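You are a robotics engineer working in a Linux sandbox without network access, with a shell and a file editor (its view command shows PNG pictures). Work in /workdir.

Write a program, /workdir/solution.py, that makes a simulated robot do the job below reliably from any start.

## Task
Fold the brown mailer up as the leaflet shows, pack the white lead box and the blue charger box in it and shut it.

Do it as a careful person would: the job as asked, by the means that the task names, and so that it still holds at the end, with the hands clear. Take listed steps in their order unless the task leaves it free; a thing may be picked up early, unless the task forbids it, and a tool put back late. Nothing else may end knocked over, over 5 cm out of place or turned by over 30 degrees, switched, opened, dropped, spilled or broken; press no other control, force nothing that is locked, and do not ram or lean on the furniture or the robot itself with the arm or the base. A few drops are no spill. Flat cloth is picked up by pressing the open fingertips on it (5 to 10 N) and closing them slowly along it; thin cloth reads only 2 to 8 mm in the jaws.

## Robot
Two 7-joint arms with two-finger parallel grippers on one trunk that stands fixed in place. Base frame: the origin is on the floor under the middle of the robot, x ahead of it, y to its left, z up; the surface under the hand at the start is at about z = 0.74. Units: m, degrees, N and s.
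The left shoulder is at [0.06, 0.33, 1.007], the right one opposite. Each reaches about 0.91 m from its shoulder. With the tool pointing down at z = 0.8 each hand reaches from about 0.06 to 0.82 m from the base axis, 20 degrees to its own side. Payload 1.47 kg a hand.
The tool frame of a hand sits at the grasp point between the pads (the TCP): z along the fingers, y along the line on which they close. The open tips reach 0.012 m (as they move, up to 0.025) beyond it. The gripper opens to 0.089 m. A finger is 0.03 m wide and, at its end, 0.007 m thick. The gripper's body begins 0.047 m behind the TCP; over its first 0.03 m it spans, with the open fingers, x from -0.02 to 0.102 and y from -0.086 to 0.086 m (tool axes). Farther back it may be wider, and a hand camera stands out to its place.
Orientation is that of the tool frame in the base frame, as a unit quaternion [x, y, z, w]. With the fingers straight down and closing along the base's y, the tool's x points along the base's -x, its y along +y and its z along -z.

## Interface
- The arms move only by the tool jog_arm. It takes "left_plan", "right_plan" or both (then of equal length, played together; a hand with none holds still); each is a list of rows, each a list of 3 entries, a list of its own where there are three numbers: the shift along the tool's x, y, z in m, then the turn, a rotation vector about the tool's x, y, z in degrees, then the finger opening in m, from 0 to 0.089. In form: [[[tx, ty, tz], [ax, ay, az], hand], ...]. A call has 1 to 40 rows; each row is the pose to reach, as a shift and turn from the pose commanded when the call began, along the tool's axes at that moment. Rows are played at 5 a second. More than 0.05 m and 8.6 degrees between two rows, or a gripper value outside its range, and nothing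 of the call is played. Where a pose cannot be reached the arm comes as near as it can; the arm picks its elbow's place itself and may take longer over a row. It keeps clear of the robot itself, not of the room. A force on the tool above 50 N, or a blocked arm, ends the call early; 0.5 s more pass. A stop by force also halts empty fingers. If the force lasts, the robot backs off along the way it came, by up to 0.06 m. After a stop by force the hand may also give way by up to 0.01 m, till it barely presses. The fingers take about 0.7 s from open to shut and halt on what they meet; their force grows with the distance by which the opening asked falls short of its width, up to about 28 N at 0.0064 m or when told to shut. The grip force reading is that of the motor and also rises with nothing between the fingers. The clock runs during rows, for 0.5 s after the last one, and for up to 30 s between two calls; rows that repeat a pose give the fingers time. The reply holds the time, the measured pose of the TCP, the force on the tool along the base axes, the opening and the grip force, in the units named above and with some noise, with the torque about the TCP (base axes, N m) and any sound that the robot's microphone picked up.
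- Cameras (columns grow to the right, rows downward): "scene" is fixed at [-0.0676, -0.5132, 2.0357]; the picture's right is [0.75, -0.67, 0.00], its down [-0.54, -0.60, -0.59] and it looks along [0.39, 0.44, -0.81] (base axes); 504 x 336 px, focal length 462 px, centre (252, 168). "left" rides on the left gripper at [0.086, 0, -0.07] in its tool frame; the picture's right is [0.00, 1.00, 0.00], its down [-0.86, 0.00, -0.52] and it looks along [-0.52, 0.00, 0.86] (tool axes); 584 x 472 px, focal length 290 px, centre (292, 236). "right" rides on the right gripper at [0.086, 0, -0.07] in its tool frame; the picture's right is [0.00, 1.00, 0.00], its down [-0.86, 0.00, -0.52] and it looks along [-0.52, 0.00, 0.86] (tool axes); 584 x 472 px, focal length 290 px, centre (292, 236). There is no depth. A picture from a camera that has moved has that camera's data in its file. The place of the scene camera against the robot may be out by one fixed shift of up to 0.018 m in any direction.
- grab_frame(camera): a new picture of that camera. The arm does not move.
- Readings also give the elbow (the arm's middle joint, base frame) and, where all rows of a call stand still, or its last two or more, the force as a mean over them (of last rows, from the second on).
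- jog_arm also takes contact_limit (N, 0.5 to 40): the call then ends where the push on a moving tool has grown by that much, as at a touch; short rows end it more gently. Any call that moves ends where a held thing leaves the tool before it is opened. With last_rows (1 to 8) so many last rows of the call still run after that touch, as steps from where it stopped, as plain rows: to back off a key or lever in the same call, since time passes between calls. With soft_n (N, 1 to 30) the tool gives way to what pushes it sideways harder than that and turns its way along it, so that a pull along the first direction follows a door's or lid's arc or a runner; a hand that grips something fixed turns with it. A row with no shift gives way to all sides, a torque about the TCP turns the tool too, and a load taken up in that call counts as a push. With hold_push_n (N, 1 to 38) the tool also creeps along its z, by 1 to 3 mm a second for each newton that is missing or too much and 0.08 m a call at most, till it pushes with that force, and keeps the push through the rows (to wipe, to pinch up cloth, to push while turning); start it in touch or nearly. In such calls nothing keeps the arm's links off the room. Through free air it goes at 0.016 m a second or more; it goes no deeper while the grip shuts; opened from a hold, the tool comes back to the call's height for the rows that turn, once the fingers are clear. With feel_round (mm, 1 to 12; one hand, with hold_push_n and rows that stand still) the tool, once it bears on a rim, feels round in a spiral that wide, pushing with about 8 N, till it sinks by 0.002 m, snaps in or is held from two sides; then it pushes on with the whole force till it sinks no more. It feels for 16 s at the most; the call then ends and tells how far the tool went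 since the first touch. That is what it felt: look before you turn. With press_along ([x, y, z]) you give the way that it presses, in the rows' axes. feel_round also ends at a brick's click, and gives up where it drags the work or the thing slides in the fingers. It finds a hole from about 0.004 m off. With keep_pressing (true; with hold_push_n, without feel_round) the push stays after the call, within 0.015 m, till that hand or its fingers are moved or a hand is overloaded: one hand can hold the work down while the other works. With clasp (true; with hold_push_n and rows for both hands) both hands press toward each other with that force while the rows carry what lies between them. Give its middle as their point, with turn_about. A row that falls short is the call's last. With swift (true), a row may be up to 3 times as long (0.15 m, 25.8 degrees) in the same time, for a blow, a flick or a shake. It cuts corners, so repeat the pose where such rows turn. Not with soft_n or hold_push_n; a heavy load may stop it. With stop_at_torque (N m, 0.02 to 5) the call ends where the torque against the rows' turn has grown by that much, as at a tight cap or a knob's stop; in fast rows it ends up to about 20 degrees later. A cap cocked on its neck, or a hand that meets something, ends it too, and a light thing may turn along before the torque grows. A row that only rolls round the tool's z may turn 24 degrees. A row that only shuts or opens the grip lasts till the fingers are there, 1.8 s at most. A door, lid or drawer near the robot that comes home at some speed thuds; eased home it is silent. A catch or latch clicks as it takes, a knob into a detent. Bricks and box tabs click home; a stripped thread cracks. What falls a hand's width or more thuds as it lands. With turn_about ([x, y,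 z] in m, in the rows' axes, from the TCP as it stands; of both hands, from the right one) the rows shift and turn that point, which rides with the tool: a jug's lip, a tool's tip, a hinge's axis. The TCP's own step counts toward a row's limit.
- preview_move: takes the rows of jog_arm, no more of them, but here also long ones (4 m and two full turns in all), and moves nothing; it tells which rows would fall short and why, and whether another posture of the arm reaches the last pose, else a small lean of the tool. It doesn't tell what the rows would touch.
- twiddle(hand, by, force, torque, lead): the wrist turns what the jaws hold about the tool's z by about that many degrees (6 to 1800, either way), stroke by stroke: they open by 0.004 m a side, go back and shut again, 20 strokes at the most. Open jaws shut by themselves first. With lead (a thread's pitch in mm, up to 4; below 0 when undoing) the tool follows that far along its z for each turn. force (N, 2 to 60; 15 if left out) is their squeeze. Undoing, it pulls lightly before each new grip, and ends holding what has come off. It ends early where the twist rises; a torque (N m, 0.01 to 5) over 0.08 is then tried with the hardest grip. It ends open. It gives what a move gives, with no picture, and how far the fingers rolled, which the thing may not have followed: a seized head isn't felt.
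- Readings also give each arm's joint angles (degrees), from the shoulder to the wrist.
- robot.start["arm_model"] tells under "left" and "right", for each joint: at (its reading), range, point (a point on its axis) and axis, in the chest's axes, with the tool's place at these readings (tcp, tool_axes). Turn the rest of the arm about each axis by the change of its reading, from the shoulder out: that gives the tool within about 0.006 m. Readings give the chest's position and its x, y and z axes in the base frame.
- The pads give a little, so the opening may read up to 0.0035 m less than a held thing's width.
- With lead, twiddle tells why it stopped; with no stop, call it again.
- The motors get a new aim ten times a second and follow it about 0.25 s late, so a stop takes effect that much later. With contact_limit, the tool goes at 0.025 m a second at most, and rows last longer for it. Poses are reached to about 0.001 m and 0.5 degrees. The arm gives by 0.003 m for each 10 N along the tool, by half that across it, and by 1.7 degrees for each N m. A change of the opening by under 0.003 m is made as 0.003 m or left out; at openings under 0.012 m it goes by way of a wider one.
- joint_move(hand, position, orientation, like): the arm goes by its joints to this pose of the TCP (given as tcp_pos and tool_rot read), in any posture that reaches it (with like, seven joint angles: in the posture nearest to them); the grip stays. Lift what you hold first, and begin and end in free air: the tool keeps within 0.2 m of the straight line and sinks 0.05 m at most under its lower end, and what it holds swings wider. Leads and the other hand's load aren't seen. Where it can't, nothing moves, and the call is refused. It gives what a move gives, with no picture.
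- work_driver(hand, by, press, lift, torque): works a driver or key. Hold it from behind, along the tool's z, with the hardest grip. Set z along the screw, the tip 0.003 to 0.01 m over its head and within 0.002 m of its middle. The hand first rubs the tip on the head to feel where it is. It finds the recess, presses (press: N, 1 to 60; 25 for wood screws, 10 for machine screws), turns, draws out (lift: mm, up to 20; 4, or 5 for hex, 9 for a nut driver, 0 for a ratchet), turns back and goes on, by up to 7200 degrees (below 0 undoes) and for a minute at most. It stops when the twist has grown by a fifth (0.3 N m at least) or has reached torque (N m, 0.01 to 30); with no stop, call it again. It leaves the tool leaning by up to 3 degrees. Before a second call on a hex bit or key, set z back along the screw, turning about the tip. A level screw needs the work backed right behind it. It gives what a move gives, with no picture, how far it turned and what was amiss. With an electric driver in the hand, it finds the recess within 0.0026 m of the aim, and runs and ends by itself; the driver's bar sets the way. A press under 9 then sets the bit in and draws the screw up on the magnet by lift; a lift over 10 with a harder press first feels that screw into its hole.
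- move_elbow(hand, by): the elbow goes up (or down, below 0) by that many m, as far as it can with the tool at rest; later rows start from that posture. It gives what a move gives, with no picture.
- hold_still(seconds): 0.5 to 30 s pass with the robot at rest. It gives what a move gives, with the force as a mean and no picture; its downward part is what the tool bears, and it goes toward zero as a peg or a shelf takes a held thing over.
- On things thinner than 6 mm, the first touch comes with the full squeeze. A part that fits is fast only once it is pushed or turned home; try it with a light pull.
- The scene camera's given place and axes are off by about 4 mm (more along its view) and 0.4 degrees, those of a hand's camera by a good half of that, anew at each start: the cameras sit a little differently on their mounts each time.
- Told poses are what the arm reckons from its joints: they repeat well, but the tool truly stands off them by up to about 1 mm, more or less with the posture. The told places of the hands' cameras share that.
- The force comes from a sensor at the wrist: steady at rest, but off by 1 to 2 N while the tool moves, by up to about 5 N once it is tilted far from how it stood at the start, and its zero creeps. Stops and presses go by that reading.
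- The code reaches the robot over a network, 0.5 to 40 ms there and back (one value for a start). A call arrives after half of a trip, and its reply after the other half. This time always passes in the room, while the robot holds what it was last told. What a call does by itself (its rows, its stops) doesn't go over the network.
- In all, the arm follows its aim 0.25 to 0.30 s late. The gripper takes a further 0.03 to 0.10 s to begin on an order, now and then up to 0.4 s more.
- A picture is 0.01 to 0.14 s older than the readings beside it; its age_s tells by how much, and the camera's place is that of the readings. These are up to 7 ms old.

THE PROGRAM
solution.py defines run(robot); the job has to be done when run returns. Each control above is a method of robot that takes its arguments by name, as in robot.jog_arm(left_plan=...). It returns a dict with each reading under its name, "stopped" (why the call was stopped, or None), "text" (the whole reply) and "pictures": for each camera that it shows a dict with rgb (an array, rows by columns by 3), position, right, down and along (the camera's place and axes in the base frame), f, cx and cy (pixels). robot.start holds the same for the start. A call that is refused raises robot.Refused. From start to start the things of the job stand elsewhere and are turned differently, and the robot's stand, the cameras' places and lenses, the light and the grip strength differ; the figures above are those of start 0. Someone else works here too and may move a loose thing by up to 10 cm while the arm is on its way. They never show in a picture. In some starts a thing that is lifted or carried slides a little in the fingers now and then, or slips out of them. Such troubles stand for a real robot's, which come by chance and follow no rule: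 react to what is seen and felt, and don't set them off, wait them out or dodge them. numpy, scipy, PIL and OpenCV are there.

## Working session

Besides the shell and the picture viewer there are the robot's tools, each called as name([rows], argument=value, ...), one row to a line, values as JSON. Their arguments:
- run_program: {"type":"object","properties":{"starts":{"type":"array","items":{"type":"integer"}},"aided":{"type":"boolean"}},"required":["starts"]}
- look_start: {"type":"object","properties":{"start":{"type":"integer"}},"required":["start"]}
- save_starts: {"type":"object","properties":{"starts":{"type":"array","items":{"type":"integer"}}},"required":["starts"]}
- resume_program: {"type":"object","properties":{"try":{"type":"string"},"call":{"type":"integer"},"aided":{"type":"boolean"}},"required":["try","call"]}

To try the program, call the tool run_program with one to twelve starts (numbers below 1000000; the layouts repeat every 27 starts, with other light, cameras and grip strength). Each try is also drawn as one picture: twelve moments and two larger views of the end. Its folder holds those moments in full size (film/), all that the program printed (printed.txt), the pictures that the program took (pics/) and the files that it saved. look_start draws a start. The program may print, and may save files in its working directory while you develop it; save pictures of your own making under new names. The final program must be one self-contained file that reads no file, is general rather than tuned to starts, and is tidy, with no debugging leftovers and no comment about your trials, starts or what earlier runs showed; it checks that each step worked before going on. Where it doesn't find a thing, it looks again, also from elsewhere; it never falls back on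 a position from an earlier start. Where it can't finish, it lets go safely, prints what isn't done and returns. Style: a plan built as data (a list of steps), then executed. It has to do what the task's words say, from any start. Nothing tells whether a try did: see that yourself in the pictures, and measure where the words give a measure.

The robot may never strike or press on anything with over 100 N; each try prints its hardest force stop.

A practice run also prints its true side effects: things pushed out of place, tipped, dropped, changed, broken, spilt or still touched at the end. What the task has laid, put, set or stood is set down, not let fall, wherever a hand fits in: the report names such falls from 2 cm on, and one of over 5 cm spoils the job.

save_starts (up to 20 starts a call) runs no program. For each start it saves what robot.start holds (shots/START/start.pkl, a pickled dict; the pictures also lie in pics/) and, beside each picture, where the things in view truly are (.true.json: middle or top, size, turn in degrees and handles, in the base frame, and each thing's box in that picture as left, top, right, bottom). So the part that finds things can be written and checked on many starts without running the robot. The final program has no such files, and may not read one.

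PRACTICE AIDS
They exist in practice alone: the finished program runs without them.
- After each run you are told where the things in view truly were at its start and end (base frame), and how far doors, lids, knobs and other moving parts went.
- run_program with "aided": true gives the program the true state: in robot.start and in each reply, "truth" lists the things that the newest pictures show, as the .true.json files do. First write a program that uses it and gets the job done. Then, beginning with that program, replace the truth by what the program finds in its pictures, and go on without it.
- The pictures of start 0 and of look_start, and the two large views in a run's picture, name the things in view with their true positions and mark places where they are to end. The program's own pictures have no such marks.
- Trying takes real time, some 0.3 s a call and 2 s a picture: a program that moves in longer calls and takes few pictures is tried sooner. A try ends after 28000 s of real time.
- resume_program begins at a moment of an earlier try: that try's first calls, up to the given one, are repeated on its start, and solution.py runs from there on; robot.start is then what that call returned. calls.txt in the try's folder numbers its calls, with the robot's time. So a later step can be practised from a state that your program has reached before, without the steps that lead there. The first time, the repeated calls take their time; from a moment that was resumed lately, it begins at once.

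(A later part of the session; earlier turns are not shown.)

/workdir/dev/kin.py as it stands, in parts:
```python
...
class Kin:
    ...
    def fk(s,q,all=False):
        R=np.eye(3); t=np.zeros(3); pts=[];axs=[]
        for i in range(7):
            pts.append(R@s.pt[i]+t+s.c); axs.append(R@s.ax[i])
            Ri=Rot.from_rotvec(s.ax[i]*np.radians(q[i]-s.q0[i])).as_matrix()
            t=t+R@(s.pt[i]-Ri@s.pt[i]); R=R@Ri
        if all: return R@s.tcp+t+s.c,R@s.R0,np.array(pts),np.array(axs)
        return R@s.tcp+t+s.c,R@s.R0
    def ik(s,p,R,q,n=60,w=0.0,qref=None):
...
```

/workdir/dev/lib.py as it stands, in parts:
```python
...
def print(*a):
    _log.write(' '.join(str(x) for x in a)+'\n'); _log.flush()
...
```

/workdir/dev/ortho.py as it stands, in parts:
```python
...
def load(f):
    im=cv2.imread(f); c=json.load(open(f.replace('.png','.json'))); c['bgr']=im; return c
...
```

```bash
cd /workdir; ls; ls dev; wc -l dev/*.py; cat dev/lib.py
```

```text
dev
pics
runs
shots
solution.py
start0
L
__pycache__
base.py
e1.py
e2.py
ex.py
geo.py
kin.py
lib.py
m.png
mont.py
ortho.py
p1.py
p2.py
p3.py
paths.py
steps.py
   98 dev/base.py
   19 dev/e1.py
   20 dev/e2.py
    6 dev/ex.py
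  103 dev/geo.py
   28 dev/kin.py
  124 dev/lib.py
   12 dev/mont.py
   12 dev/ortho.py
   26 dev/p1.py
   18 dev/p2.py
   17 dev/p3.py
   54 dev/paths.py
   51 dev/steps.py
  588 total
import numpy as np, cv2, os, json, pickle
from scipy.spatial.transform import Rotation as Rot
from geo import *
from paths import *
np.set_printoptions(precision=1,suppress=True,linewidth=200)
H=('left','right'); SG={'left':-1,'right':1}; OTHER={'left':'right','right':'left'}
_log=open('log.txt','a')
def print(*a):
    _log.write(' '.join(str(x) for x in a)+'\n'); _log.flush()
SHORT={'front wall':'front','back wall':'back','lid':'lid','tuck flap':'tuck'}
for s_,n_ in (('left','L'),('right','R')):
    for a_,b_ in (('front ear','fear'),('back ear','bear'),('outer wall','outer'),('wall top','top'),('inner wall','inner'),('lid wing','wing')): SHORT[s_+' '+a_]=b_+n_
# a grip pose: [u,v,z (mm, middle of the tips), lean toward u, lean toward v, camera azimuth, opening mm]
def Rof(q):
    return tool(np.degrees(np.arctan2(q[4],q[3])),np.hypot(q[3],q[4]),q[5])
def at(h,p,out=0,back=0,cam=270,o=0,off=(0,0,0),mirror=True):
    """pose given for the right side and mirrored for the left; off: tool point put at p"""
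    q=np.array([*p,out,back,cam,o],float); q[:3]-=Rof(q)@np.asarray(off,float)
    if h=='left': q[0]*=-1; q[3]*=-1; q[5]=540-q[5]
    return q
class Arms:
    def __init__(s,robot):
        s.r=robot; s.last=robot.start; s.p={}; s.R={}; s.o={}; s.ang={}
        for h in H:
            s.sync(h); o=robot.start[h+'_opening']*1000; s.o[h]=0 if o<2 else min(89,o)
        s.setframe([0,0],-90)
    def sync(s,h):
        s.p[h]=np.array(s.last[h+'_tcp_pos']); s.R[h]=Rot.from_quat(s.last[h+'_tool_rot']).as_matrix()
    def setframe(s,c,yaw,z=0.74):
        s.O=np.array([c[0],c[1],z]); s.M=rot([0,0,1],yaw); s.yaw=yaw
    def q(s,h,meas=False):
        p,R,o=s.p[h],s.R[h],s.o[h]
        if meas: p=np.array(s.last[h+'_tcp_pos']); R=Rot.from_quat(s.last[h+'_tool_rot']).as_matrix()
        tip=s.M.T@(p+R[:,2]*tiplen(o/1000)-s.O)*1000; Rm=s.M.T@R; up=-Rm[:,2]
        lean=np.degrees(np.arccos(np.clip(up[2],-1,1))); az=np.arctan2(up[1],up[0])
        x=rot([-np.sin(az),np.cos(az),0],-lean)@Rm[:,0]; cam=np.degrees(np.arctan2(x[1],x[0]))
        guess=(410+(s.last['left_joint angles'][6]) if h=='left' else 130-s.last['right_joint angles'][6])-(s.yaw+90)
        cam+=360*round((guess-cam)/360)
        return np.array([*tip,lean*np.cos(az),lean*np.sin(az),cam,o])
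    def tcp(s,q):
        R=s.M@Rof(q); return s.O+s.M@q[:3]/1000-R[:,2]*tiplen(q[6]/1000),R
    def F(s,h): return s.M.T@s.last[h+'_contact_force']
    def go(s,h,*way,**kw): return s.play(**{h:list(way)},**kw)
    def play(s,left=None,right=None,step=35,astep=7.5,quiet=False,**kw):
        ways={h:w for h,w in (('left',left),('right',right)) if w is not None}
        n=max(len(w) for w in ways.values())
        cur={h:s.q(h) for h in ways}; rows={h:[] for h in ways}
        for i in range(n):
            nxt={h:np.asarray(w[min(i,len(w)-1)],float) for h,w in ways.items()}; m=1
            for h in ways:
                d=nxt[h]-cur[h]; m=max(m,int(np.ceil(np.linalg.norm(d[:3])/step-1e-3)),int(np.ceil(np.linalg.norm(d[3:6])/astep-1e-3)))
            for h in ways: rows[h]+=[cur[h]+(nxt[h]-cur[h])*k/m for k in range(1,m+1)]
            cur=nxt
        N=len(next(iter(rows.values()))); s.stopped=False
        for a in range(0,N,40):
            args={}
            for h in rows:
                args[h+'_plan']=[[list(map(float,s.R[h].T@(p-s.p[h]))),list(map(float,Rot.from_matrix(s.R[h].T@R).as_rotvec(degrees=True))),float(np.clip(q[6]/1000,0,.089))] for q in rows[h][a:a+40] for p,R in [s.tcp(q)]]
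            s.last=s.r.jog_arm(**args,**kw)
            for h in rows: q=rows[h][a:a+40][-1]; s.p[h],s.R[h]=s.tcp(q); s.o[h]=q[6]
            odd=[l for l in s.last['text'].split('\n') if not l.startswith(('left_','right_','time','chest','left joints','right joints','truth','stops so far'))]
            msg=''
            for h in rows:
                msg+=f" {h[0]}{s.q(h,True)[:3]} e{s.q(h,True)[:3]-s.q(h)[:3]} F{s.F(h)} o{s.last[h+'_opening']*1000:.0f}"
            for h in H:
                if h not in rows and np.linalg.norm(s.F(h))>2: msg+=f" |{h[0]} F{s.F(h).round()}"
            odd=[l[:170] for l in odd if 'changed by as much' not in l]
            if not quiet or odd: print('t%.0f'%s.last['time'],msg,'touch' if s.last['stopped'] else '',odd or '',s.state())
            short=any('reach' in l for l in odd)
            if s.last['stopped'] or short or 'hold_push_n' in kw:
                for h in rows: s.sync(h)
            if s.last['stopped'] or short:
                s.stopped=True
                if short: raise RuntimeError('short')
                break
        return s.last
    def things(s): return {t['name'].replace('brown mailer ',''):t for t in s.last.get('truth',[])}
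    def state(s):
        T=s.things(); s.ang.update({SHORT[k]:t['now'] for k,t in T.items() if 'now' in t}); m=T.get('brown mailer')
        r=' '.join('%s=%.0f'%(SHORT[k],t['now']) for k,t in T.items() if 'now' in t and abs(t['now']-s.__dict__.setdefault('said',{}).get(k,0))>1.5)
        s.said.update({k:t['now'] for k,t in T.items() if 'now' in t and abs(t['now']-s.said.get(k,0))>1.5}) if T else 0
        if m:
            d=(s.M.T@(m['centre']-s.O)*1000)[:2].round(); dy=round((m['yaw']-s.yaw+180)%360-180)
            if abs(d).max()>1 or dy or m['tilt']: r+=f" MOVED {d} {dy} tilt{m['tilt']}"
        return r
    def snap(s,*cams):
        for c in cams:
            r=s.r.grab_frame(camera=c); s.last={**s.last,'truth':r.get('truth',[])}; print('  snap',c,s.state())
        return r['pictures'][c]
    def reframe(s):
        m=s.things()['brown mailer']; s.setframe(m['centre'],m['yaw']); print('frame',m['centre'],m['yaw'])
    def home(s,*hs):
        D=frame([0,0,-1],x=[1,0,0])
        for h in hs or sorted(H,key=lambda h:SG[h]*s.p[h][1]):
            p=[.42,-SG[h]*.33,1.0]
            s.last=s.r.joint_move(hand=h,position=p,orientation=list(map(float,Rot.from_matrix(D).as_quat())),like=[0,-15,0,125,0,60,0]); s.p[h],s.R[h]=np.array(p),D
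    def down(s,h,q,lim=2.5):
        """lower the pose q (lowest point at z=0 of the table) until it touches; returns the height"""
        q=q.copy(); z=-low(Rof(q),q[6]); q[2]=z+10; s.go(h,q,quiet=True); q[2]=z-4
        s.go(h,q,contact_limit=lim,step=2,quiet=True); return s.q(h)[2]-z
    def press(s,h,n,want=(0,0)):
        """want: sideways force to put on the card"""
        kw=dict(hold_push_n=n,keep_pressing=True,press_along=list(s.R[h].T@[0,0,-1.]))
        d=s.M.T@(np.array([.06,-SG[h]*.33,0])-s.p[h]*[1,1,0]); d=unit(d)[:2]*n*.27+.6*np.array(want); q=s.q(h); d0=d
        s.go(h,*[q+np.r_[d*np.clip((t-4)/4,0,1),0,0,0,0,0] for t in range(1,11)],**kw)
        d=.55*(s.F(h)[:2]+want)
        if np.linalg.norm(d)>1.7: q=s.q(h)+np.r_[d,0,0,0,0,0]; s.go(h,q,q,q,**kw); d0=d0+d
        s.__dict__.setdefault('pre',{})[h]=np.r_[-d0,n*.4]
    def up(s,h,dz=60,**kw):
        q=s.q(h); d=np.r_[s.__dict__.setdefault('pre',{}).pop(h,np.zeros(3)),0,0,0,0]; w=[q+d*k for k in (.3,.6,.9,1.2)] if d.any() else []
        q=q+d; q[2]+=dz; s.go(h,*w,q,q,quiet=True,**kw)
        if s.stopped: s.go(h,q,q,quiet=True,**kw)
        s.sync(h)
    def wait(s,t,*keys,h='right'):
        s.last=s.r.hold_still(seconds=t); s.state(); print('  wait',t,s.F(h),*[f'{k}={s.ang.get(k)}' for k in keys])
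    def mv(s,h,*way,**kw): return s.go(h,*[mir(h,q) for q in way],**kw)
    def me(s,h,meas=False): return mir(h,s.q(h,meas))
    def show(s): s.state(); print('   ANG',' '.join('%s=%.0f'%i for i in s.ang.items() if abs(i[1])>.5))
    def reset(s,h):
        j=s.last[h+'_joint angles']; print('   joints',h,j)
        if abs(j[2])>50 or abs(j[0])>70:
            c=s.me(h); s.mv(h,sh(c,z=max(0,120-c[2])),P((330,-20,230),cam=c[5],o=c[6]),quiet=True)
            R=Rot.from_matrix(s.R[h]).as_quat(); j=s.last[h+'_joint angles']
            s.last=s.r.joint_move(hand=h,position=list(map(float,s.p[h])),orientation=list(map(float,R)),like=[0,-15,0,125,0,60,j[6]]); print('   ->',s.last[h+'_joint angles'])
```

```bash
cd /workdir/dev; cat geo.py; cat paths.py; cat steps.py; cat ex.py; cat L
```

```text
import numpy as np,cv2
from scipy.spatial.transform import Rotation as Rot
def unit(v):
    v=np.asarray(v,float); return v/np.linalg.norm(v)
def rot(axis,deg): return Rot.from_rotvec(unit(axis)*np.radians(deg)).as_matrix()
def frame(z,x=None,y=None):
    z=unit(z)
    if x is not None:
        x=np.asarray(x,float); x=unit(x-z*(x@z)); y=np.cross(z,x)
    else:
        y=np.asarray(y,float); y=unit(y-z*(y@z)); x=np.cross(y,z)
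    return np.column_stack([x,y,z])
def sind(a): return np.sin(np.radians(a))
def cosd(a): return np.cos(np.radians(a))
def tiplen(o): return 0.012+np.sqrt(0.055**2-(o/2-0.009)**2)-0.04204
def rect(a,b,c,d): return [(a,c),(b,c),(b,d),(a,d)]
PAN={'base':(None,None,None,rect(-98,98,-59,59)),
 'front':('base',(0,-59),(-1,0),rect(-95.3,95.3,-124,-59)),
 'back':('base',(0,59),(1,0),rect(-95.3,95.3,59,123.3)),
 'lid':('back',(0,123.3),(1,0),rect(-88,88,123.3,238.5)),
 'tuck':('lid',(0,238.5),(1,0),[(-83,238.5),(83,238.5),(83,276),(77,290),(62,297),(-62,297),(-77,290),(-83,276)])}
for n,g in (('L',-1),('R',1)):
    m=lambda P:[(g*a,b) for a,b in P]
    PAN['fear'+n]=('front',(g*95.3,0),(0,-g),m([(95.3,-62),(147,-62),(151,-66),(151,-107),(128,-121.5),(95.3,-121.5)]))
    PAN['bear'+n]=('back',(g*95.3,0),(0,-g),m([(95.3,62),(147,62),(151,66),(151,107),(128,121),(95.3,121)]))
    PAN['outer'+n]=('base',(g*98,0),(0,-g),m(rect(98,163.5,-61,61)))
    PAN['top'+n]=('outer'+n,(g*163.5,0),(0,-g),m(rect(163.5,170.5,-57,57)))
    PAN['inner'+n]=('top'+n,(g*170.5,0),(0,-g),m([(170.5,-57),(235,-54),(235,54),(170.5,57)]))
    PAN['wing'+n]=('lid',(g*87.5,0),(0,-g),m([(87.5,125),(100,127),(120,140),(135,158),(145,174),(145,212),(87.5,232)]))
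def poses(ang):
    T={}
    for k,(par,piv,ax,poly) in PAN.items():
        if par is None: T[k]=(np.eye(3),np.array([0,0,1.5])); continue
        R,t=T[par]; r=rot([*ax,0],ang.get(k,0)); p=np.array([*piv,0.])
        T[k]=(R@r,t+R@(p-r@p))
    return T
def pt(ang,k,u,v,w=0):
    R,t=poses(ang)[k]; return R@[u,v,w]+t
def boxpts(lo,hi,d=5):
    g=[np.linspace(a,b,max(2,int(np.ceil((b-a)/d))+1)) for a,b in zip(lo,hi)]
    P=np.stack(np.meshgrid(*g,indexing='ij'),-1); m=np.ones(P.shape[:3],bool); m[1:-1,1:-1,1:-1]=False
    return P[m]
_c={}
def grip(o):
    """points (mm) in tool axes from the middle of the tips; label 0 tip,1 finger,2 rest"""
    o=round(o)
    if o in _c: return _c[o]
    tl=tiplen(o/1000)*1000; h=o/2; A=[];L=[]
    def add(P,l,sym=False):
        A.append(P);L.append(np.full(len(P),l))
        if sym: add(P*[1,-1,1],l)
    add(boxpts((-15,h,-12),(15,h+6,0),3),0,1); add(boxpts((-15,h,-42),(15,h+12.5,-12),4),1,1)
    def bar(a,b,r,xw):
        for t in np.linspace(0,1,9):
            c=np.array(a)*(1-t)+np.array(b)*t; add(boxpts((-xw,c[0]-r,c[1]-r),(xw,c[0]+r,c[1]+r),8),2,1)
    bar((h+9,-44),(h+22,-58),4.5,13); bar((h+9,-46),(20,-76-tl),4,15)
    k=np.interp(o,[0,45,89],[46,68,82]),np.interp(o,[0,45,89],[-38,-48,-66])-tl
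    bar((h+24,-59),k,4,8); bar(k,(35,-91-tl),4,8)
    th=np.linspace(0,2*np.pi,40,endpoint=False); sq=lambda c:np.sign(c)*abs(c)**.5
    for z in np.arange(-43,-151,-6):
        f=(-43-z)/107; e=.5+.4*f
        add(np.c_[(25+12*f)*np.sign(np.cos(th))*abs(np.cos(th))**e,(50-8*f)*np.sign(np.sin(th))*abs(np.sin(th))**e,th*0+z-tl],2)
    add(boxpts((-22,-46,-44-tl),(22,46,-43-tl),7),2)
    for z in np.arange(-156,-290,-10): add(np.c_[40*np.cos(th),40*np.sin(th),th*0+z-tl],2)
    add(boxpts((-57,-17,-116-tl),(-33,17,-78-tl),8),2)
    add(boxpts((-12,-14,-12),(12,14,12),6)@rot([0,1,0],-31).T+[92,0,-80-tl],2)
    add(np.linspace([37,0,-120-tl],[85,0,-88-tl],10),2)
    _c[o]=(np.vstack(A),np.concatenate(L)); return _c[o]
def polydist(P2,poly):
    a=np.array(poly,float); b=np.roll(a,-1,0); d=b-a
    r=P2[:,None]-a; t=np.clip((r*d).sum(-1)/(d*d).sum(-1),0,1)
    D=np.linalg.norm(r-t[...,None]*d,axis=-1).min(1); c=d[:,0]*r[...,1]-d[:,1]*r[...,0]
    return np.where((c>=0).all(1)|(c<=0).all(1),0,D)
def clear(ang,tip,R,o,minlab=0,skip=(),table=True):
    G,L=grip(o); P=G[L>=minlab]@R.T+tip; out={}
    for k,(Rk,t) in poses(ang).items():
        if k in skip: continue
        Q=(P-t)@Rk; near=abs(Q[:,2])<40
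        if near.any(): Q=Q[near]; out[k]=float(np.hypot(polydist(Q[:,:2],PAN[k][3]),Q[:,2]).min()-1.5)
    if table: out['table']=float(P[:,2].min())
    return out
def worst(d,n=2): return [(k,round(v,1)) for k,v in sorted(d.items(),key=lambda a:a[1])[:n]]
def hh(a,b):
    from scipy.spatial import cKDTree
    P=grip(a[2])[0]@a[1].T+a[0]; Q=grip(b[2])[0]@b[1].T+b[0]
    return float(cKDTree(P).query(Q)[0].min())
def draw(ang,hands,views=((0,90),(0,0),(90,0)),S=420,k=.8):
    ims=[]
    for az,el in views:
        V=rot([1,0,0],-(90-el))@rot([0,0,1],-az); im=np.full((S,S,3),255,'u1')
        pr=lambda P:((P-[0,20,90])@V.T*[k,-k,1])[:,:2]+S/2
        for n,(R,t) in poses(ang).items():
            P=np.c_[PAN[n][3],np.zeros(len(PAN[n][3]))]@R.T+t; cv2.polylines(im,[pr(P).astype('i4')],1,(0,100,160),1)
        for (tip,R,o),c in zip(hands,((200,0,0),(0,140,0))):
            for x,y in pr(grip(o)[0]@R.T+tip).astype(int):
                if 0<=x<S and 0<=y<S: im[y,x]=c
        ims.append(im)
    return np.hstack(ims)
def tool(az,lean,camaz):
    """body leans by 'lean' toward azimuth az (deg from +u), camera toward azimuth camaz"""
    R=frame([0,0,-1],x=[cosd(camaz),sind(camaz),0]); return rot([-sind(az),cosd(az),0],lean)@R
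def low(R,o):
    G,L=grip(o); return (G[L<2]@R.T)[:,2].min()
from geo import *
def Rof(q): return tool(np.degrees(np.arctan2(q[4],q[3])),np.hypot(q[3],q[4]),q[5])
def P(p,out=0,back=0,cam=270,o=0,off=(0,0,0)):
    q=np.array([*p,out,back,cam,o],float); q[:3]-=Rof(q)@np.asarray(off,float); return q
def mir(h,q):
    if h=='right': return q
    q=np.array(q,float); q[...,0]*=-1; q[...,3]*=-1; q[...,5]=540-q[...,5]; return q
def sh(q,u=0,v=0,z=0): return q+[u,v,z,0,0,0,0]
def rest(q,z=0):
    """lowest finger corner at height z"""
    q=q.copy(); q[2]=z-low(Rof(q),q[6]); return q
def touch(ang,k,q,side=-1,gap=0):
    R,t=poses(ang)[k]; G,L=grip(q[6]); G=G[L<2]@Rof(q).T
    Q=(G+q[:3]-t)@R; m=polydist(Q[:,:2],PAN[k][3])<1.
    if not m.any(): return q
    d=(Q[m,2]*side).min()-1.5-gap
    return q-np.r_[R[:,2]*side*d,0,0,0,0]
def front(b,od=2,below=14):
    if b<75: return rest(P((25,-59-(65-od)*cosd(b),0),out=20,off=(-15,0,0)),max(-5,65*sind(b)-below))
    q=rest(P((25+(b-75)*.4,-59-55*cosd(b),0),out=20,off=(-15,0,0)),53*sind(b)); return touch({'front':b},'front',q)
def back(b,od=5,below=12):
    r=166-od if b<=90 else 166-od-(b-90)*.1
    return rest(P((108,59+r*cosd(b),0),out=33,back=-11.4*max(0,cosd(b)),cam=270-19*max(0,cosd(b)),off=(15,0,0)),max(0,166*sind(b)-below*np.interp(b,[90,140],[1,1.3])))
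def ear(k,a,wall=80):
    s=1 if k=='bearR' else -1; ang={'front':wall,'back':wall,k:a}; A=[0,30,60,90,120,150,165]
    if s>0: o=[np.interp(a,A,x) for x in ([50,50,47,35,30,20,10],[20,7,-11,-25,-27,-32,-38],[240,233,230,240,240,250,260])]
    else: o=[10,0,270]
    q=P(pt(ang,k,95.3+np.interp(a,[0,90,150],[38,36,42]),s*(59+22),-8),*o); q[2]=22 if s>0 else 32
    return touch(ang,k,q)
def side(b,od=4,below=14):
    """shut fingers at the edge of the flap, b degrees round the outer crease"""
    r=137-od-np.interp(b,[0,25,90],[0,1.5,2])
    return rest(P((98+r*cosd(b),-3,0),10*cosd(b)*0,-8*min(1,b/30),180,off=(15,0,0)),max(0,137*sind(b)-below))
def over(t):
    """pressing the inner wall over the ears, t = fold of the wall top"""
    ang={'outerR':91,'topR':t}; r=np.interp(t,[0,90],[48,30])
    q=P(pt(ang,'innerR',170.5+r,-3,-1.5),0,-8,180+90*min(1,t/70)); q[0]+=np.interp(t,[0,70,90],[15,6,6])
    return touch(ang,'innerR',q)
def roll(a,r=30):
    """straddling: a = fold of the inner wall"""
    lead=91-r*cosd(a)-1.5*sind(a); z=67-r*sind(a)+1.5*cosd(a); trail=100
    return P(((lead+trail)/2,-3,z),0,-8,o=trail-lead)
class Edge:
    """a free edge of the flat blank: point, outward normal, way the flap lies, radius, side the hand leans to, finger side used"""
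    def __init__(s,E,az,fold,R,lean,face):
        s.E=np.array([*E,0.]); s.n=np.array([cosd(az),sind(az),0]); s.f=np.array([cosd(fold),sind(fold),0]); s.R=R
        s.t=np.array([cosd(az+90*lean),sind(az+90*lean),0]); s.face=face; s.cam=(az+(180 if face>0 else 0))%360; s.lean=lean
    def pose(s,b,roll,od=0,below=0,o=14):
        C=s.E-s.f*s.R*(1-cosd(b))-od*s.n+[0,0,s.R*sind(b)-below]
        cam=s.cam+s.lean*3*np.clip(roll/6,-1,1)*np.clip((70-b)/30,0,1); y=tool(0,0,s.cam)[:,1]@s.t
        return P(C,*(roll*s.t[:2]),cam,o,off=(15*s.face,-(o/2+6)*np.sign(y),0))
FRONT=Edge((14,-124),270,270,65,1,-1)
WING=Edge((100,227.7),71,90,168.7,-1,1)
SIDE=Edge((235,-13),0,0,137,1,1)
from lib import *
def frame_(A):
    A.reframe(); A.O[2]=.74
def drag(A,c1,yaw1,n=12):
    frame_(A); c0=A.O[:2].copy(); y0=A.yaw
    Q={h:mir(h,P((135,0,0),cam=180)) for h in H}
    A.play(**{h:[sh(Q[h],z=40),sh(Q[h],z=10)] for h in H},quiet=True)
    Q={h:sh(Q[h],z=-2) for h in H}
    A.play(**{h:[Q[h]] for h in H},step=2,quiet=True)
    W={h:[] for h in H}; O,M=A.O,A.M; c1=np.array(c1)
    for t in np.linspace(0,1,n+1)[1:]:
        d=M.T@np.r_[(c1-c0)*t,0]*1000; a=(yaw1-y0)*t; Rz=rot([0,0,1],a)
        for h in H: q=Q[h]; W[h].append(np.r_[Rz@q[:3]+d,(Rz@[*q[3:5],0])[:2],q[5]+a,0])
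    A.play(**W,quiet=True); A.setframe(c1,yaw1)
    A.play(**{h:[sh(A.q(h),z=50)] for h in H},quiet=True); frame_(A)
def hold(A,h,q,n=30,want=(0,0),via=110):
    c=A.me(h); A.mv(h,sh(c,z=max(0,via-c[2])),rest(q,via),rest(q,30),quiet=True); z=A.down(h,mir(h,q)); A.press(h,n,want); frame_(A)
def goto(A,h,q,via=110):
    c=A.me(h); A.mv(h,sh(c,z=max(0,via-c[2])),sh(q,z=max(0,via-q[2])),quiet=True)
def push(A,h,d,n): return dict(hold_push_n=n,press_along=list(A.R[h].T@A.M@np.array(d,float)))
def front_wall(A):
    h='right'; hold(A,'left',P((0,35,0),25,10,150),want=(0,-4))
    e=lift(A,h,FRONT,9,25,33,60)
    A.mv(h,*[FRONT.pose(b,25,3)+e for b in range(39,70,6)],*[front(b)+e for b in (80,90,100,110,120,127,134)]); A.wait(5,'front')
    A.mv(h,*[front(b) for b in (120,100,80)],sh(front(80),v=-25),quiet=True); A.wait(.5,'front')
def lift(A,h,E,n,roll,b1,via=110):
    q=E.pose(0,-6,-10); goto(A,h,q,via); z=A.down(h,mir(h,q)); z=max(z,-3)
    A.mv(h,rest(q,z+.2),quiet=True); A.mv(h,rest(E.pose(0,-6,10),z+.2),contact_limit=2,step=2,quiet=True)
    e=A.me(h)-E.pose(0,-6); e[3:]=0; print('floor %.1f edge'%z,e[:3],A.stopped)
    T=np.linspace(0,1,15); B=b1*T**1.3; Z=E.R*sind(B)
    rolls=np.minimum(np.minimum(roll,-6+np.maximum(0,np.arange(15)-1)*6),np.degrees(np.arcsin(np.clip((Z-1)/26,0,1))))
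    d=-E.n*[SG[h],1,1]
    A.mv(h,*[E.pose(0,-6)+e]*5,*[E.pose(b,r)+e for b,r in zip(B,rolls)],**push(A,h,d,n),astep=8.4)
    print('   creep',(A.me(h)-E.pose(b1,rolls[-1])-e)[:3]); return e*[1,1,0,0,0,0,0]
def back_wall(A):
    h='right'; A.up('left',100); hold(A,'left',P((40,0,0),20,0,180),25)
    A.reset(h); e=lift(A,h,WING,5.5,35,25)
    A.mv(h,*[WING.pose(b,35,3)+e for b in range(28,77,4)]); A.wait(2,'back','lid')
    A.mv(h,*[WING.pose(b,35,0)+e for b in range(72,20,-8)],quiet=True); A.wait(.5,'back','lid')
    if A.ang['back']<20: raise RuntimeError
    A.up('left',100); hold(A,'left',P((205,0,0),10,0,0,70),20)
    A.mv(h,*[back(b,2) for b in range(28,139,5)]); A.wait(5,'back','lid')
    A.mv(h,*[back(b,2) for b in range(133,60,-8)],sh(back(65),u=30,v=20),quiet=True); A.wait(.5,'back','lid')
BASE=P((40,0,0),18,0,0)
def ears(A,h,amax=155):
    for k in ('bearR','fearR'):
        n=k[:-1]+h[0].upper(); q=ear(k,-15)
        if k=='bearR': goto(A,h,sh(q,u=70),150); A.mv(h,sh(q,u=70),q,quiet=True)
        else: goto(A,h,q); A.mv(h,q,quiet=True)
        A.mv(h,*[ear(k,a) for a in np.linspace(0,amax,17)]); A.wait(5,n,'front','back',h=h)
        A.mv(h,*[ear(k,a) for a in np.linspace(amax,70,8)],sh(ear(k,70),u=15),quiet=True); A.wait(.5,n,'front','back',h=h)
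from steps import *
def run(robot):
    A=Arms(robot); A.snap('scene'); frame_(A)
    front_wall(A); back_wall(A)
    A.up('left',100); hold(A,'left',BASE); A.snap('scene')
    ears(A,'right')
#!/bin/bash
d=$(ls -dt /workdir/runs/*/ | head -1); echo $d; cat $d/log.txt
```

View /workdir/start0/pics/000_scene.png

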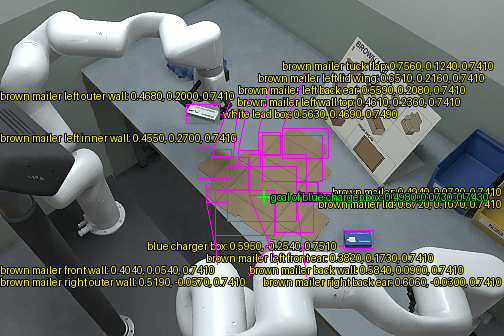

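```bash
cd /workdir; ls runs runs/028_start0 runs/028_start0/film pics; dev/L | cut -c1-220; cat runs/028_start0/calls.txt | cut -c1-160; cat dev/kin.py dev/ortho.py dev/mont.py
```

```text
pics:

runs:
002_start0
003_start0
004_start0
005_start0
006_start0
007_start0
008_start0
009_start0
010_start0
011_start0
012_start0
013_start0
014_start0
015_start0
016_start0
017_start0
018_start0
019_start0
020_start0
021_start0
022_start0
023_start0
024_start0
025_start0
026_start0
027_start0
028_start0

runs/028_start0:
calls.txt
film
film.png
log.txt
pics
printed.txt
solution.py

runs/028_start0/film:
00_15s.png
01_16s.png
02_22s.png
03_30s.png
04_37s.png
05_45s.png
06_45s.png
07_50s.png
08_58s.png
09_67s.png
10_74s.png
11_74s.png
/workdir/runs/028_start0/
  snap scene  MOVED [-14. 456.] 3 tilt0
frame [0.456, 0.014, 0.742] -87.0
t25  l[ 0.6 35.4  7.5] e[ 4.9  8.8 -1.5] F[ 2.3  2.5 29.6] o0   
frame [0.456, 0.014, 0.741] -87.0
floor -3.0 edge [-0.2  0.1 -2.4] True
t42  r[  27.  -135.4   24.8] e[ 0.7 -7.7 -2.4] F[ 0.7 -9.7 -1. ] o13 |l F[ 2.  3. 29.]   front=19
   creep [ 0.7 -7.7 -2.4]
t45  r[ 47.7 -33.1  46.5] e[-0.7  5.2  3.9] F[-1.1 -3.   2.1] o0 |l F[-1.  5. 29.]   front=128 MOVED [-2.  6.] 2 tilt0
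  wait 5 [-1.1 -2.7  1.9] front=128.2
  wait 0.5 [ 0.3 -0.5  0.2] front=73.9
t63  l[-39.8   1.    7.8] e[ 4.1  5.5 -0.5] F[ 2.1 -0.9 24.3] o0    MOVED [0. 7.] 2 tilt0
frame [0.463, 0.014, 0.741] -85.0
   joints right [-46.8, 13.0, 87.0, 149.9, 10.1, 16.9, -153.4]
   -> [32.1, -13.4, -27.8, 124.9, -6.7, 67.3, -175.2]
t74  r[125.1 241.2 112.5] e[ 5.3 -6.8  2.5] F[0.3 0.1 0.2] o13 |l F[ 2. -1. 25.]  ['right hand out of reach, approached as far as the arm can: row 12 (row 12: the arm is stretched; short by 0.009 m and 0.0 degrees)'] 
1 0.1 s grab_frame
2 3.6 s joint_move
3 7.3 s joint_move
4 7.3 s grab_frame
5 10.5 s jog_arm
6 12.1 s jog_arm
7 15.1 s jog_arm
8 16.0 s jog_arm
9 16.1 s grab_frame
10 19.4 s jog_arm
11 20.2 s jog_arm
12 22.1 s jog_arm
13 24.7 s jog_arm
14 30.5 s jog_arm
15 32.2 s jog_arm
16 34.2 s jog_arm
17 35.0 s jog_arm
18 37.0 s jog_arm
19 41.6 s jog_arm
20 44.8 s jog_arm
21 50.3 s hold_still
22 51.6 s jog_arm
23 52.7 s hold_still
24 54.8 s jog_arm
25 58.0 s jog_arm
26 58.8 s jog_arm
27 60.4 s jog_arm
28 63.0 s jog_arm
29 66.8 s jog_arm
30 70.7 s joint_move
31 74.0 s jog_arm
import numpy as np,pickle
from scipy.spatial.transform import Rotation as Rot
from scipy.optimize import least_squares
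class Kin:
    def __init__(s,start,h):
        m=start['arm_model'][h]; s.q0=np.array(m['at']); s.rng=np.array(m['range']); s.pt=np.array(m['point']); s.ax=np.array(m['axis']); s.ax/=np.linalg.norm(s.ax,axis=1)[:,None]
        s.tcp=np.array(m['tcp']); s.R0=np.array(m['tool_axes']).T; s.c=np.array(start['chest position'])
    def fk(s,q,all=False):
        R=np.eye(3); t=np.zeros(3); pts=[];axs=[]
        for i in range(7):
            pts.append(R@s.pt[i]+t+s.c); axs.append(R@s.ax[i])
            Ri=Rot.from_rotvec(s.ax[i]*np.radians(q[i]-s.q0[i])).as_matrix()
            t=t+R@(s.pt[i]-Ri@s.pt[i]); R=R@Ri
        if all: return R@s.tcp+t+s.c,R@s.R0,np.array(pts),np.array(axs)
        return R@s.tcp+t+s.c,R@s.R0
    def ik(s,p,R,q,n=60,w=0.0,qref=None):
        q=np.array(q,float)
        for _ in range(n):
            pp,RR,pts,axs=s.fk(q,True)
            e=np.r_[p-pp,0.3*Rot.from_matrix(R@RR.T).as_rotvec()]
            if np.linalg.norm(e)<1e-4 and _>5: break
            J=np.vstack([np.cross(axs,pp-pts).T,0.3*axs.T])
            Jp=J.T@np.linalg.inv(J@J.T+1e-4*np.eye(6))
            dq=Jp@e
            if qref is not None: dq+=(np.eye(7)-Jp@J)@np.radians(qref-q)*w
            dq*=min(1,0.3/max(1e-9,np.abs(dq).max()))
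            q=np.clip(q+np.degrees(dq),s.rng[:,0]+2,s.rng[:,1]-2)
        return q,np.linalg.norm(e)
import cv2,json,numpy as np
def load(f):
    im=cv2.imread(f); c=json.load(open(f.replace('.png','.json'))); c['bgr']=im; return c
def proj(c,P):
    d=P-np.array(c['position']); z=d@np.array(c['along'])
    return c['cx']+c['f']*(d@np.array(c['right']))/z, c['cy']+c['f']*(d@np.array(c['down']))/z
def ortho(c,ctr,yaw,z,ur=(-.26,.26),vr=(-.15,.32),s=3000):
    u=np.array([np.cos(np.radians(yaw)),np.sin(np.radians(yaw)),0]); v=np.cross([0,0,1],u)
    U,V=np.meshgrid(np.arange(ur[0],ur[1],1/s),np.arange(vr[1],vr[0],-1/s))
    P=np.array([ctr[0],ctr[1],z])+U[...,None]*u+V[...,None]*v
    x,y=proj(c,P)
    return cv2.remap(c['bgr'],x.astype('f4')-.5,y.astype('f4')-.5,cv2.INTER_CUBIC)
import sys,cv2,numpy as np
def mont(files,out,cols=3,scale=1.0):
    ims=[cv2.imread(f) if isinstance(f,str) else f for f in files]
    h=max(i.shape[0] for i in ims);w=max(i.shape[1] for i in ims)
    rows=(len(ims)+cols-1)//cols
    M=np.zeros((rows*h,cols*w,3),np.uint8)
    for k,i in enumerate(ims):
        M[(k//cols)*h:(k//cols)*h+i.shape[0],(k%cols)*w:(k%cols)*w+i.shape[1]]=i
    if scale!=1: M=cv2.resize(M,None,fx=scale,fy=scale,interpolation=cv2.INTER_AREA if scale<1 else cv2.INTER_CUBIC)
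    cv2.imwrite(out,M)
if __name__=='__main__':
    mont(sys.argv[4:],sys.argv[1],int(sys.argv[2]),float(sys.argv[3]))
```

View /workdir/runs/028_start0/film.png

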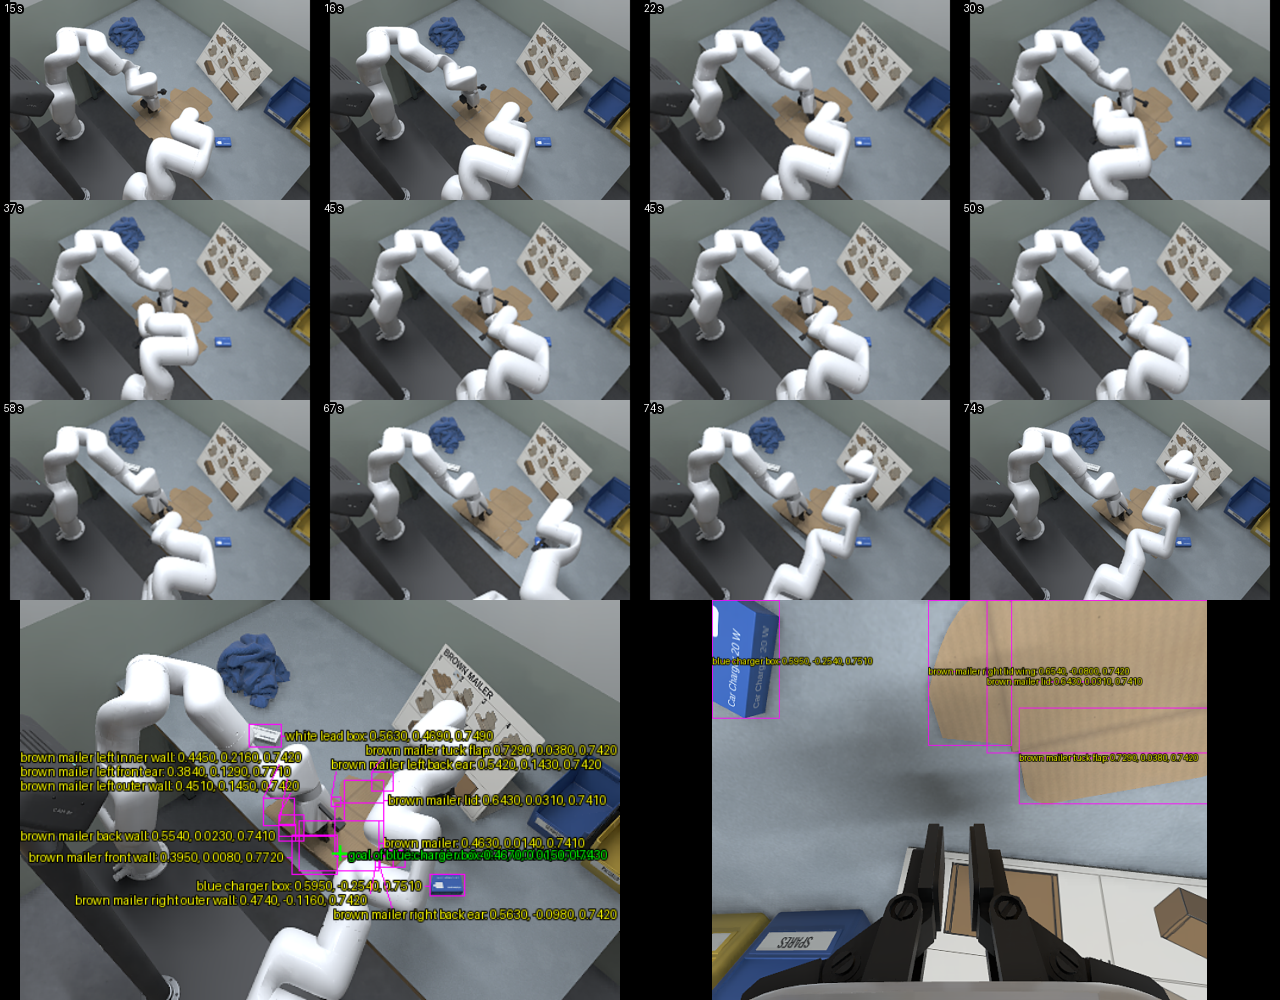

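```bash
cd /workdir; python3 -c "
import json
d=json.load(open('shots/0/pics/000_scene.true.json')) if __import__('os').path.exists('shots/0/pics/000_scene.true.json') else None
import glob; print(glob.glob('shots/0/*'),glob.glob('shots/0/pics/*'))
for t in (d if isinstance(d,list) else d.get('things',d)): print(t)
" | cut -c1-420 | head -30; nproc
```

```text
['shots/0/start.pkl', 'shots/0/pics'] ['shots/0/pics/000_scene.png', 'shots/0/pics/000_left.json', 'shots/0/pics/000_left.png', 'shots/0/pics/000_scene.json', 'shots/0/pics/000_scene.true.json', 'shots/0/pics/000_right.true.json', 'shots/0/pics/000_right.png', 'shots/0/pics/000_left.true.json', 'shots/0/pics/000_right.json']
{'name': 'brown mailer', 'centre': [0.494, 0.072, 0.741], 'size': [0.196, 0.118, 0.003], 'yaw': -79.0, 'tilt': 0, 'foot_top_z': [0.74, 0.743], 'box': [227, 166, 296, 221]}
{'name': 'white lead box', 'centre': [0.563, 0.469, 0.749], 'size': [0.115, 0.044, 0.019], 'yaw': 119.0, 'tilt': 0, 'foot_top_z': [0.74, 0.759], 'box': [186, 104, 219, 123]}
{'name': 'brown mailer inside', 'top': [0.498, 0.073, 0.743], 'size': [0.152, 0.091], 'yaw': -79.0}
{'name': 'blue charger box', 'centre': [0.595, -0.254, 0.751], 'size': [0.08, 0.048, 0.022], 'yaw': 138.0, 'tilt': 0, 'foot_top_z': [0.74, 0.762], 'box': [343, 230, 373, 248]}
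{'name': 'brown mailer left inner wall', 'centre': [0.455, 0.27, 0.741], 'handles': [[0.45, 0.294, 0.741]], 'moves': 'turns', 'axis': [0.98, 0.19, 0.0], 'pivot': [0.461, 0.239, 0.741], 'now': 0.0, 'shut_open': [90.0, 0.0], 'box': [197, 149, 231, 178]}
{'name': 'brown mailer left wall top', 'centre': [0.461, 0.236, 0.741], 'moves': 'turns', 'axis': [0.98, 0.19, 0.0], 'pivot': [0.462, 0.232, 0.741], 'now': 0.0, 'shut_open': [90.0, 0.0], 'box': [211, 156, 233, 179]}
{'name': 'brown mailer left outer wall', 'centre': [0.468, 0.2, 0.741], 'moves': 'turns', 'axis': [0.98, 0.19, 0.0], 'pivot': [0.475, 0.168, 0.741], 'now': -0.0, 'shut_open': [90.0, 0.0], 'box': [211, 157, 248, 189]}
{'name': 'brown mailer left back ear', 'centre': [0.559, 0.208, 0.741], 'handles': [[0.551, 0.228, 0.741]], 'moves': 'turns', 'axis': [0.98, 0.19, 0.0], 'pivot': [0.566, 0.183, 0.741], 'now': 0.0, 'shut_open': [90.0, 0.0], 'box': [238, 150, 260, 166]}
{'name': 'brown mailer left front ear', 'centre': [0.382, 0.173, 0.741], 'handles': [[0.382, 0.195, 0.741]], 'moves': 'turns', 'axis': [0.98, 0.19, 0.0], 'pivot': [0.385, 0.147, 0.741], 'now': -0.0, 'shut_open': [90.0, 0.0], 'box': [206, 183, 227, 202]}
{'name': 'brown mailer left lid wing', 'centre': [0.651, 0.216, 0.741], 'handles': [[0.658, 0.242, 0.741]], 'moves': 'turns', 'axis': [0.98, 0.19, 0.0], 'pivot': [0.653, 0.192, 0.741], 'now': 0.0, 'shut_open': [90.0, 0.0], 'box': [258, 132, 280, 155]}
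{'name': 'brown mailer back wall', 'centre': [0.584, 0.09, 0.741], 'moves': 'turns', 'axis': [0.19, -0.98, 0.0], 'pivot': [0.552, 0.083, 0.741], 'now': -0.0, 'shut_open': [90.0, 0.0], 'box': [249, 154, 306, 195]}
{'name': 'brown mailer front wall', 'centre': [0.404, 0.054, 0.741], 'moves': 'turns', 'axis': [-0.19, 0.98, 0.0], 'pivot': [0.436, 0.061, 0.741], 'now': 0.0, 'shut_open': [90.0, 0.0], 'box': [215, 190, 274, 235]}
{'name': 'brown mailer lid', 'centre': [0.672, 0.107, 0.741], 'moves': 'turns', 'axis': [0.19, -0.98, 0.0], 'pivot': [0.615, 0.096, 0.741], 'now': -0.0, 'shut_open': [90.0, 0.0], 'box': [262, 135, 322, 181]}
{'name': 'brown mailer tuck flap', 'centre': [0.756, 0.124, 0.741], 'handles': [[0.777, 0.128, 0.741]], 'moves': 'turns', 'axis': [0.19, -0.98, 0.0], 'pivot': [0.728, 0.118, 0.741], 'now': -0.0, 'shut_open': [90.0, 0.0], 'box': [282, 128, 328, 158]}
{'name': 'brown mailer right back ear', 'centre': [0.606, -0.03, 0.741], 'handles': [[0.606, -0.051, 0.741]], 'moves': 'turns', 'axis': [-0.98, -0.19, 0.0], 'pivot': [0.602, -0.003, 0.741], 'now': 0.0, 'shut_open': [90.0, 0.0], 'box': [296, 182, 317, 202]}
{'name': 'brown mailer right outer wall', 'centre': [0.519, -0.057, 0.741], 'moves': 'turns', 'axis': [-0.98, -0.19, 0.0], 'pivot': [0.513, -0.024, 0.741], 'now': -0.0, 'shut_open': [90.0, 0.0], 'box': [275, 195, 313, 232]}
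2
```

```bash
cd /workdir/dev; cat > /tmp/t.py <<'E'
import sys; sys.path.insert(0,'/workdir/dev')
import pickle,numpy as np
from kin import *; from paths import *
np.set_printoptions(precision=3,suppress=True,linewidth=200)
S=pickle.load(open('/workdir/shots/0/start.pkl','rb'))
for h in ('left','right'):
    K=Kin(S,h); p,R,pts,ax=K.fk(np.zeros(7),True); print(h,p,R.round(2).tolist()); print(np.c_[pts,ax,K.rng])
    M=rot([0,0,1],-90)
    for xy,cam in (((.42,.1),270),((.42,.1),180),((.42,.1),0),((.65,.11),250),((.3,0),270)):
        q=mir(h,P((0,0,0),cam=cam)); R=M@Rof(q); p=np.array([xy[0],xy[1]*(1 if h=='left' else -1),.76])
        best=None
        for j7 in (-150,-50,50,150):
            j,e=K.ik(p,R,[0,-15,0,125,0,60,j7],200,.0)
            if e<1e-3 and (best is None or abs(j[2])<abs(best[2])): best=j
        print(xy,cam,best.round() if best is not None else None)
E
python3 /tmp/t.py
```

```text
left [-0.041  0.33   1.889] [[-1.0, -0.0, 0.0], [0.0, -1.0, -0.0], [0.0, -0.0, 1.0]]
[[   0.06     0.33     1.007    0.       0.      -1.    -175.     175.   ]
 [   0.06     0.33     1.007   -0.       1.       0.    -116.     118.   ]
 [   0.06     0.33     1.3      0.       0.      -1.    -175.     175.   ]
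 [   0.112    0.33     1.3      0.       1.       0.      -3.     181.   ]
 [   0.035    0.33     1.642    0.       0.      -1.    -175.     175.   ]
 [   0.035    0.33     1.642   -0.       1.       0.     -95.     178.   ]
 [  -0.041    0.33     1.739   -0.       0.      -1.    -175.     175.   ]]
(0.42, 0.1) 270 [  26.   15.    6.  138.   -4.   27. -145.]
(0.42, 0.1) 180 [ 27.  15.   5. 138.  -3.  27. -55.]
(0.42, 0.1) 0 [ 19.  15.  12. 138.  -7.  27. 128.]
(0.65, 0.11) 250 [  14.   46.    9.   86.   -8.   49. -135.]
(0.3, 0) 270 [  39.   13.   14.  142.   -7.   26. -121.]
right [-0.041 -0.33   1.889] [[-1.0, -0.0, -0.0], [0.0, -1.0, 0.0], [-0.0, 0.0, 1.0]]
[[   0.06    -0.33     1.007    0.       0.       1.    -175.     175.   ]
 [   0.06    -0.33     1.007    0.       1.       0.    -116.     118.   ]
 [   0.06    -0.33     1.3      0.      -0.       1.    -175.     175.   ]
 [   0.112   -0.33     1.3     -0.       1.      -0.      -3.     181.   ]
 [   0.035   -0.33     1.642    0.       0.       1.    -175.     175.   ]
 [   0.035   -0.33     1.642    0.       1.      -0.     -95.     178.   ]
 [  -0.041   -0.33     1.739   -0.       0.       1.    -175.     175.   ]]
(0.42, 0.1) 270 [  26.   15.    6.  138.   -4.   27. -145.]
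(0.42, 0.1) 180 [ 27.  15.   5. 138.  -3.  27. -55.]
(0.42, 0.1) 0 [ 19.  15.  12. 138.  -7.  27. 128.]
(0.65, 0.11) 250 [  14.   46.    9.   86.   -8.   49. -135.]
(0.3, 0) 270 [  39.   13.   14.  142.   -7.   26. -121.]
```

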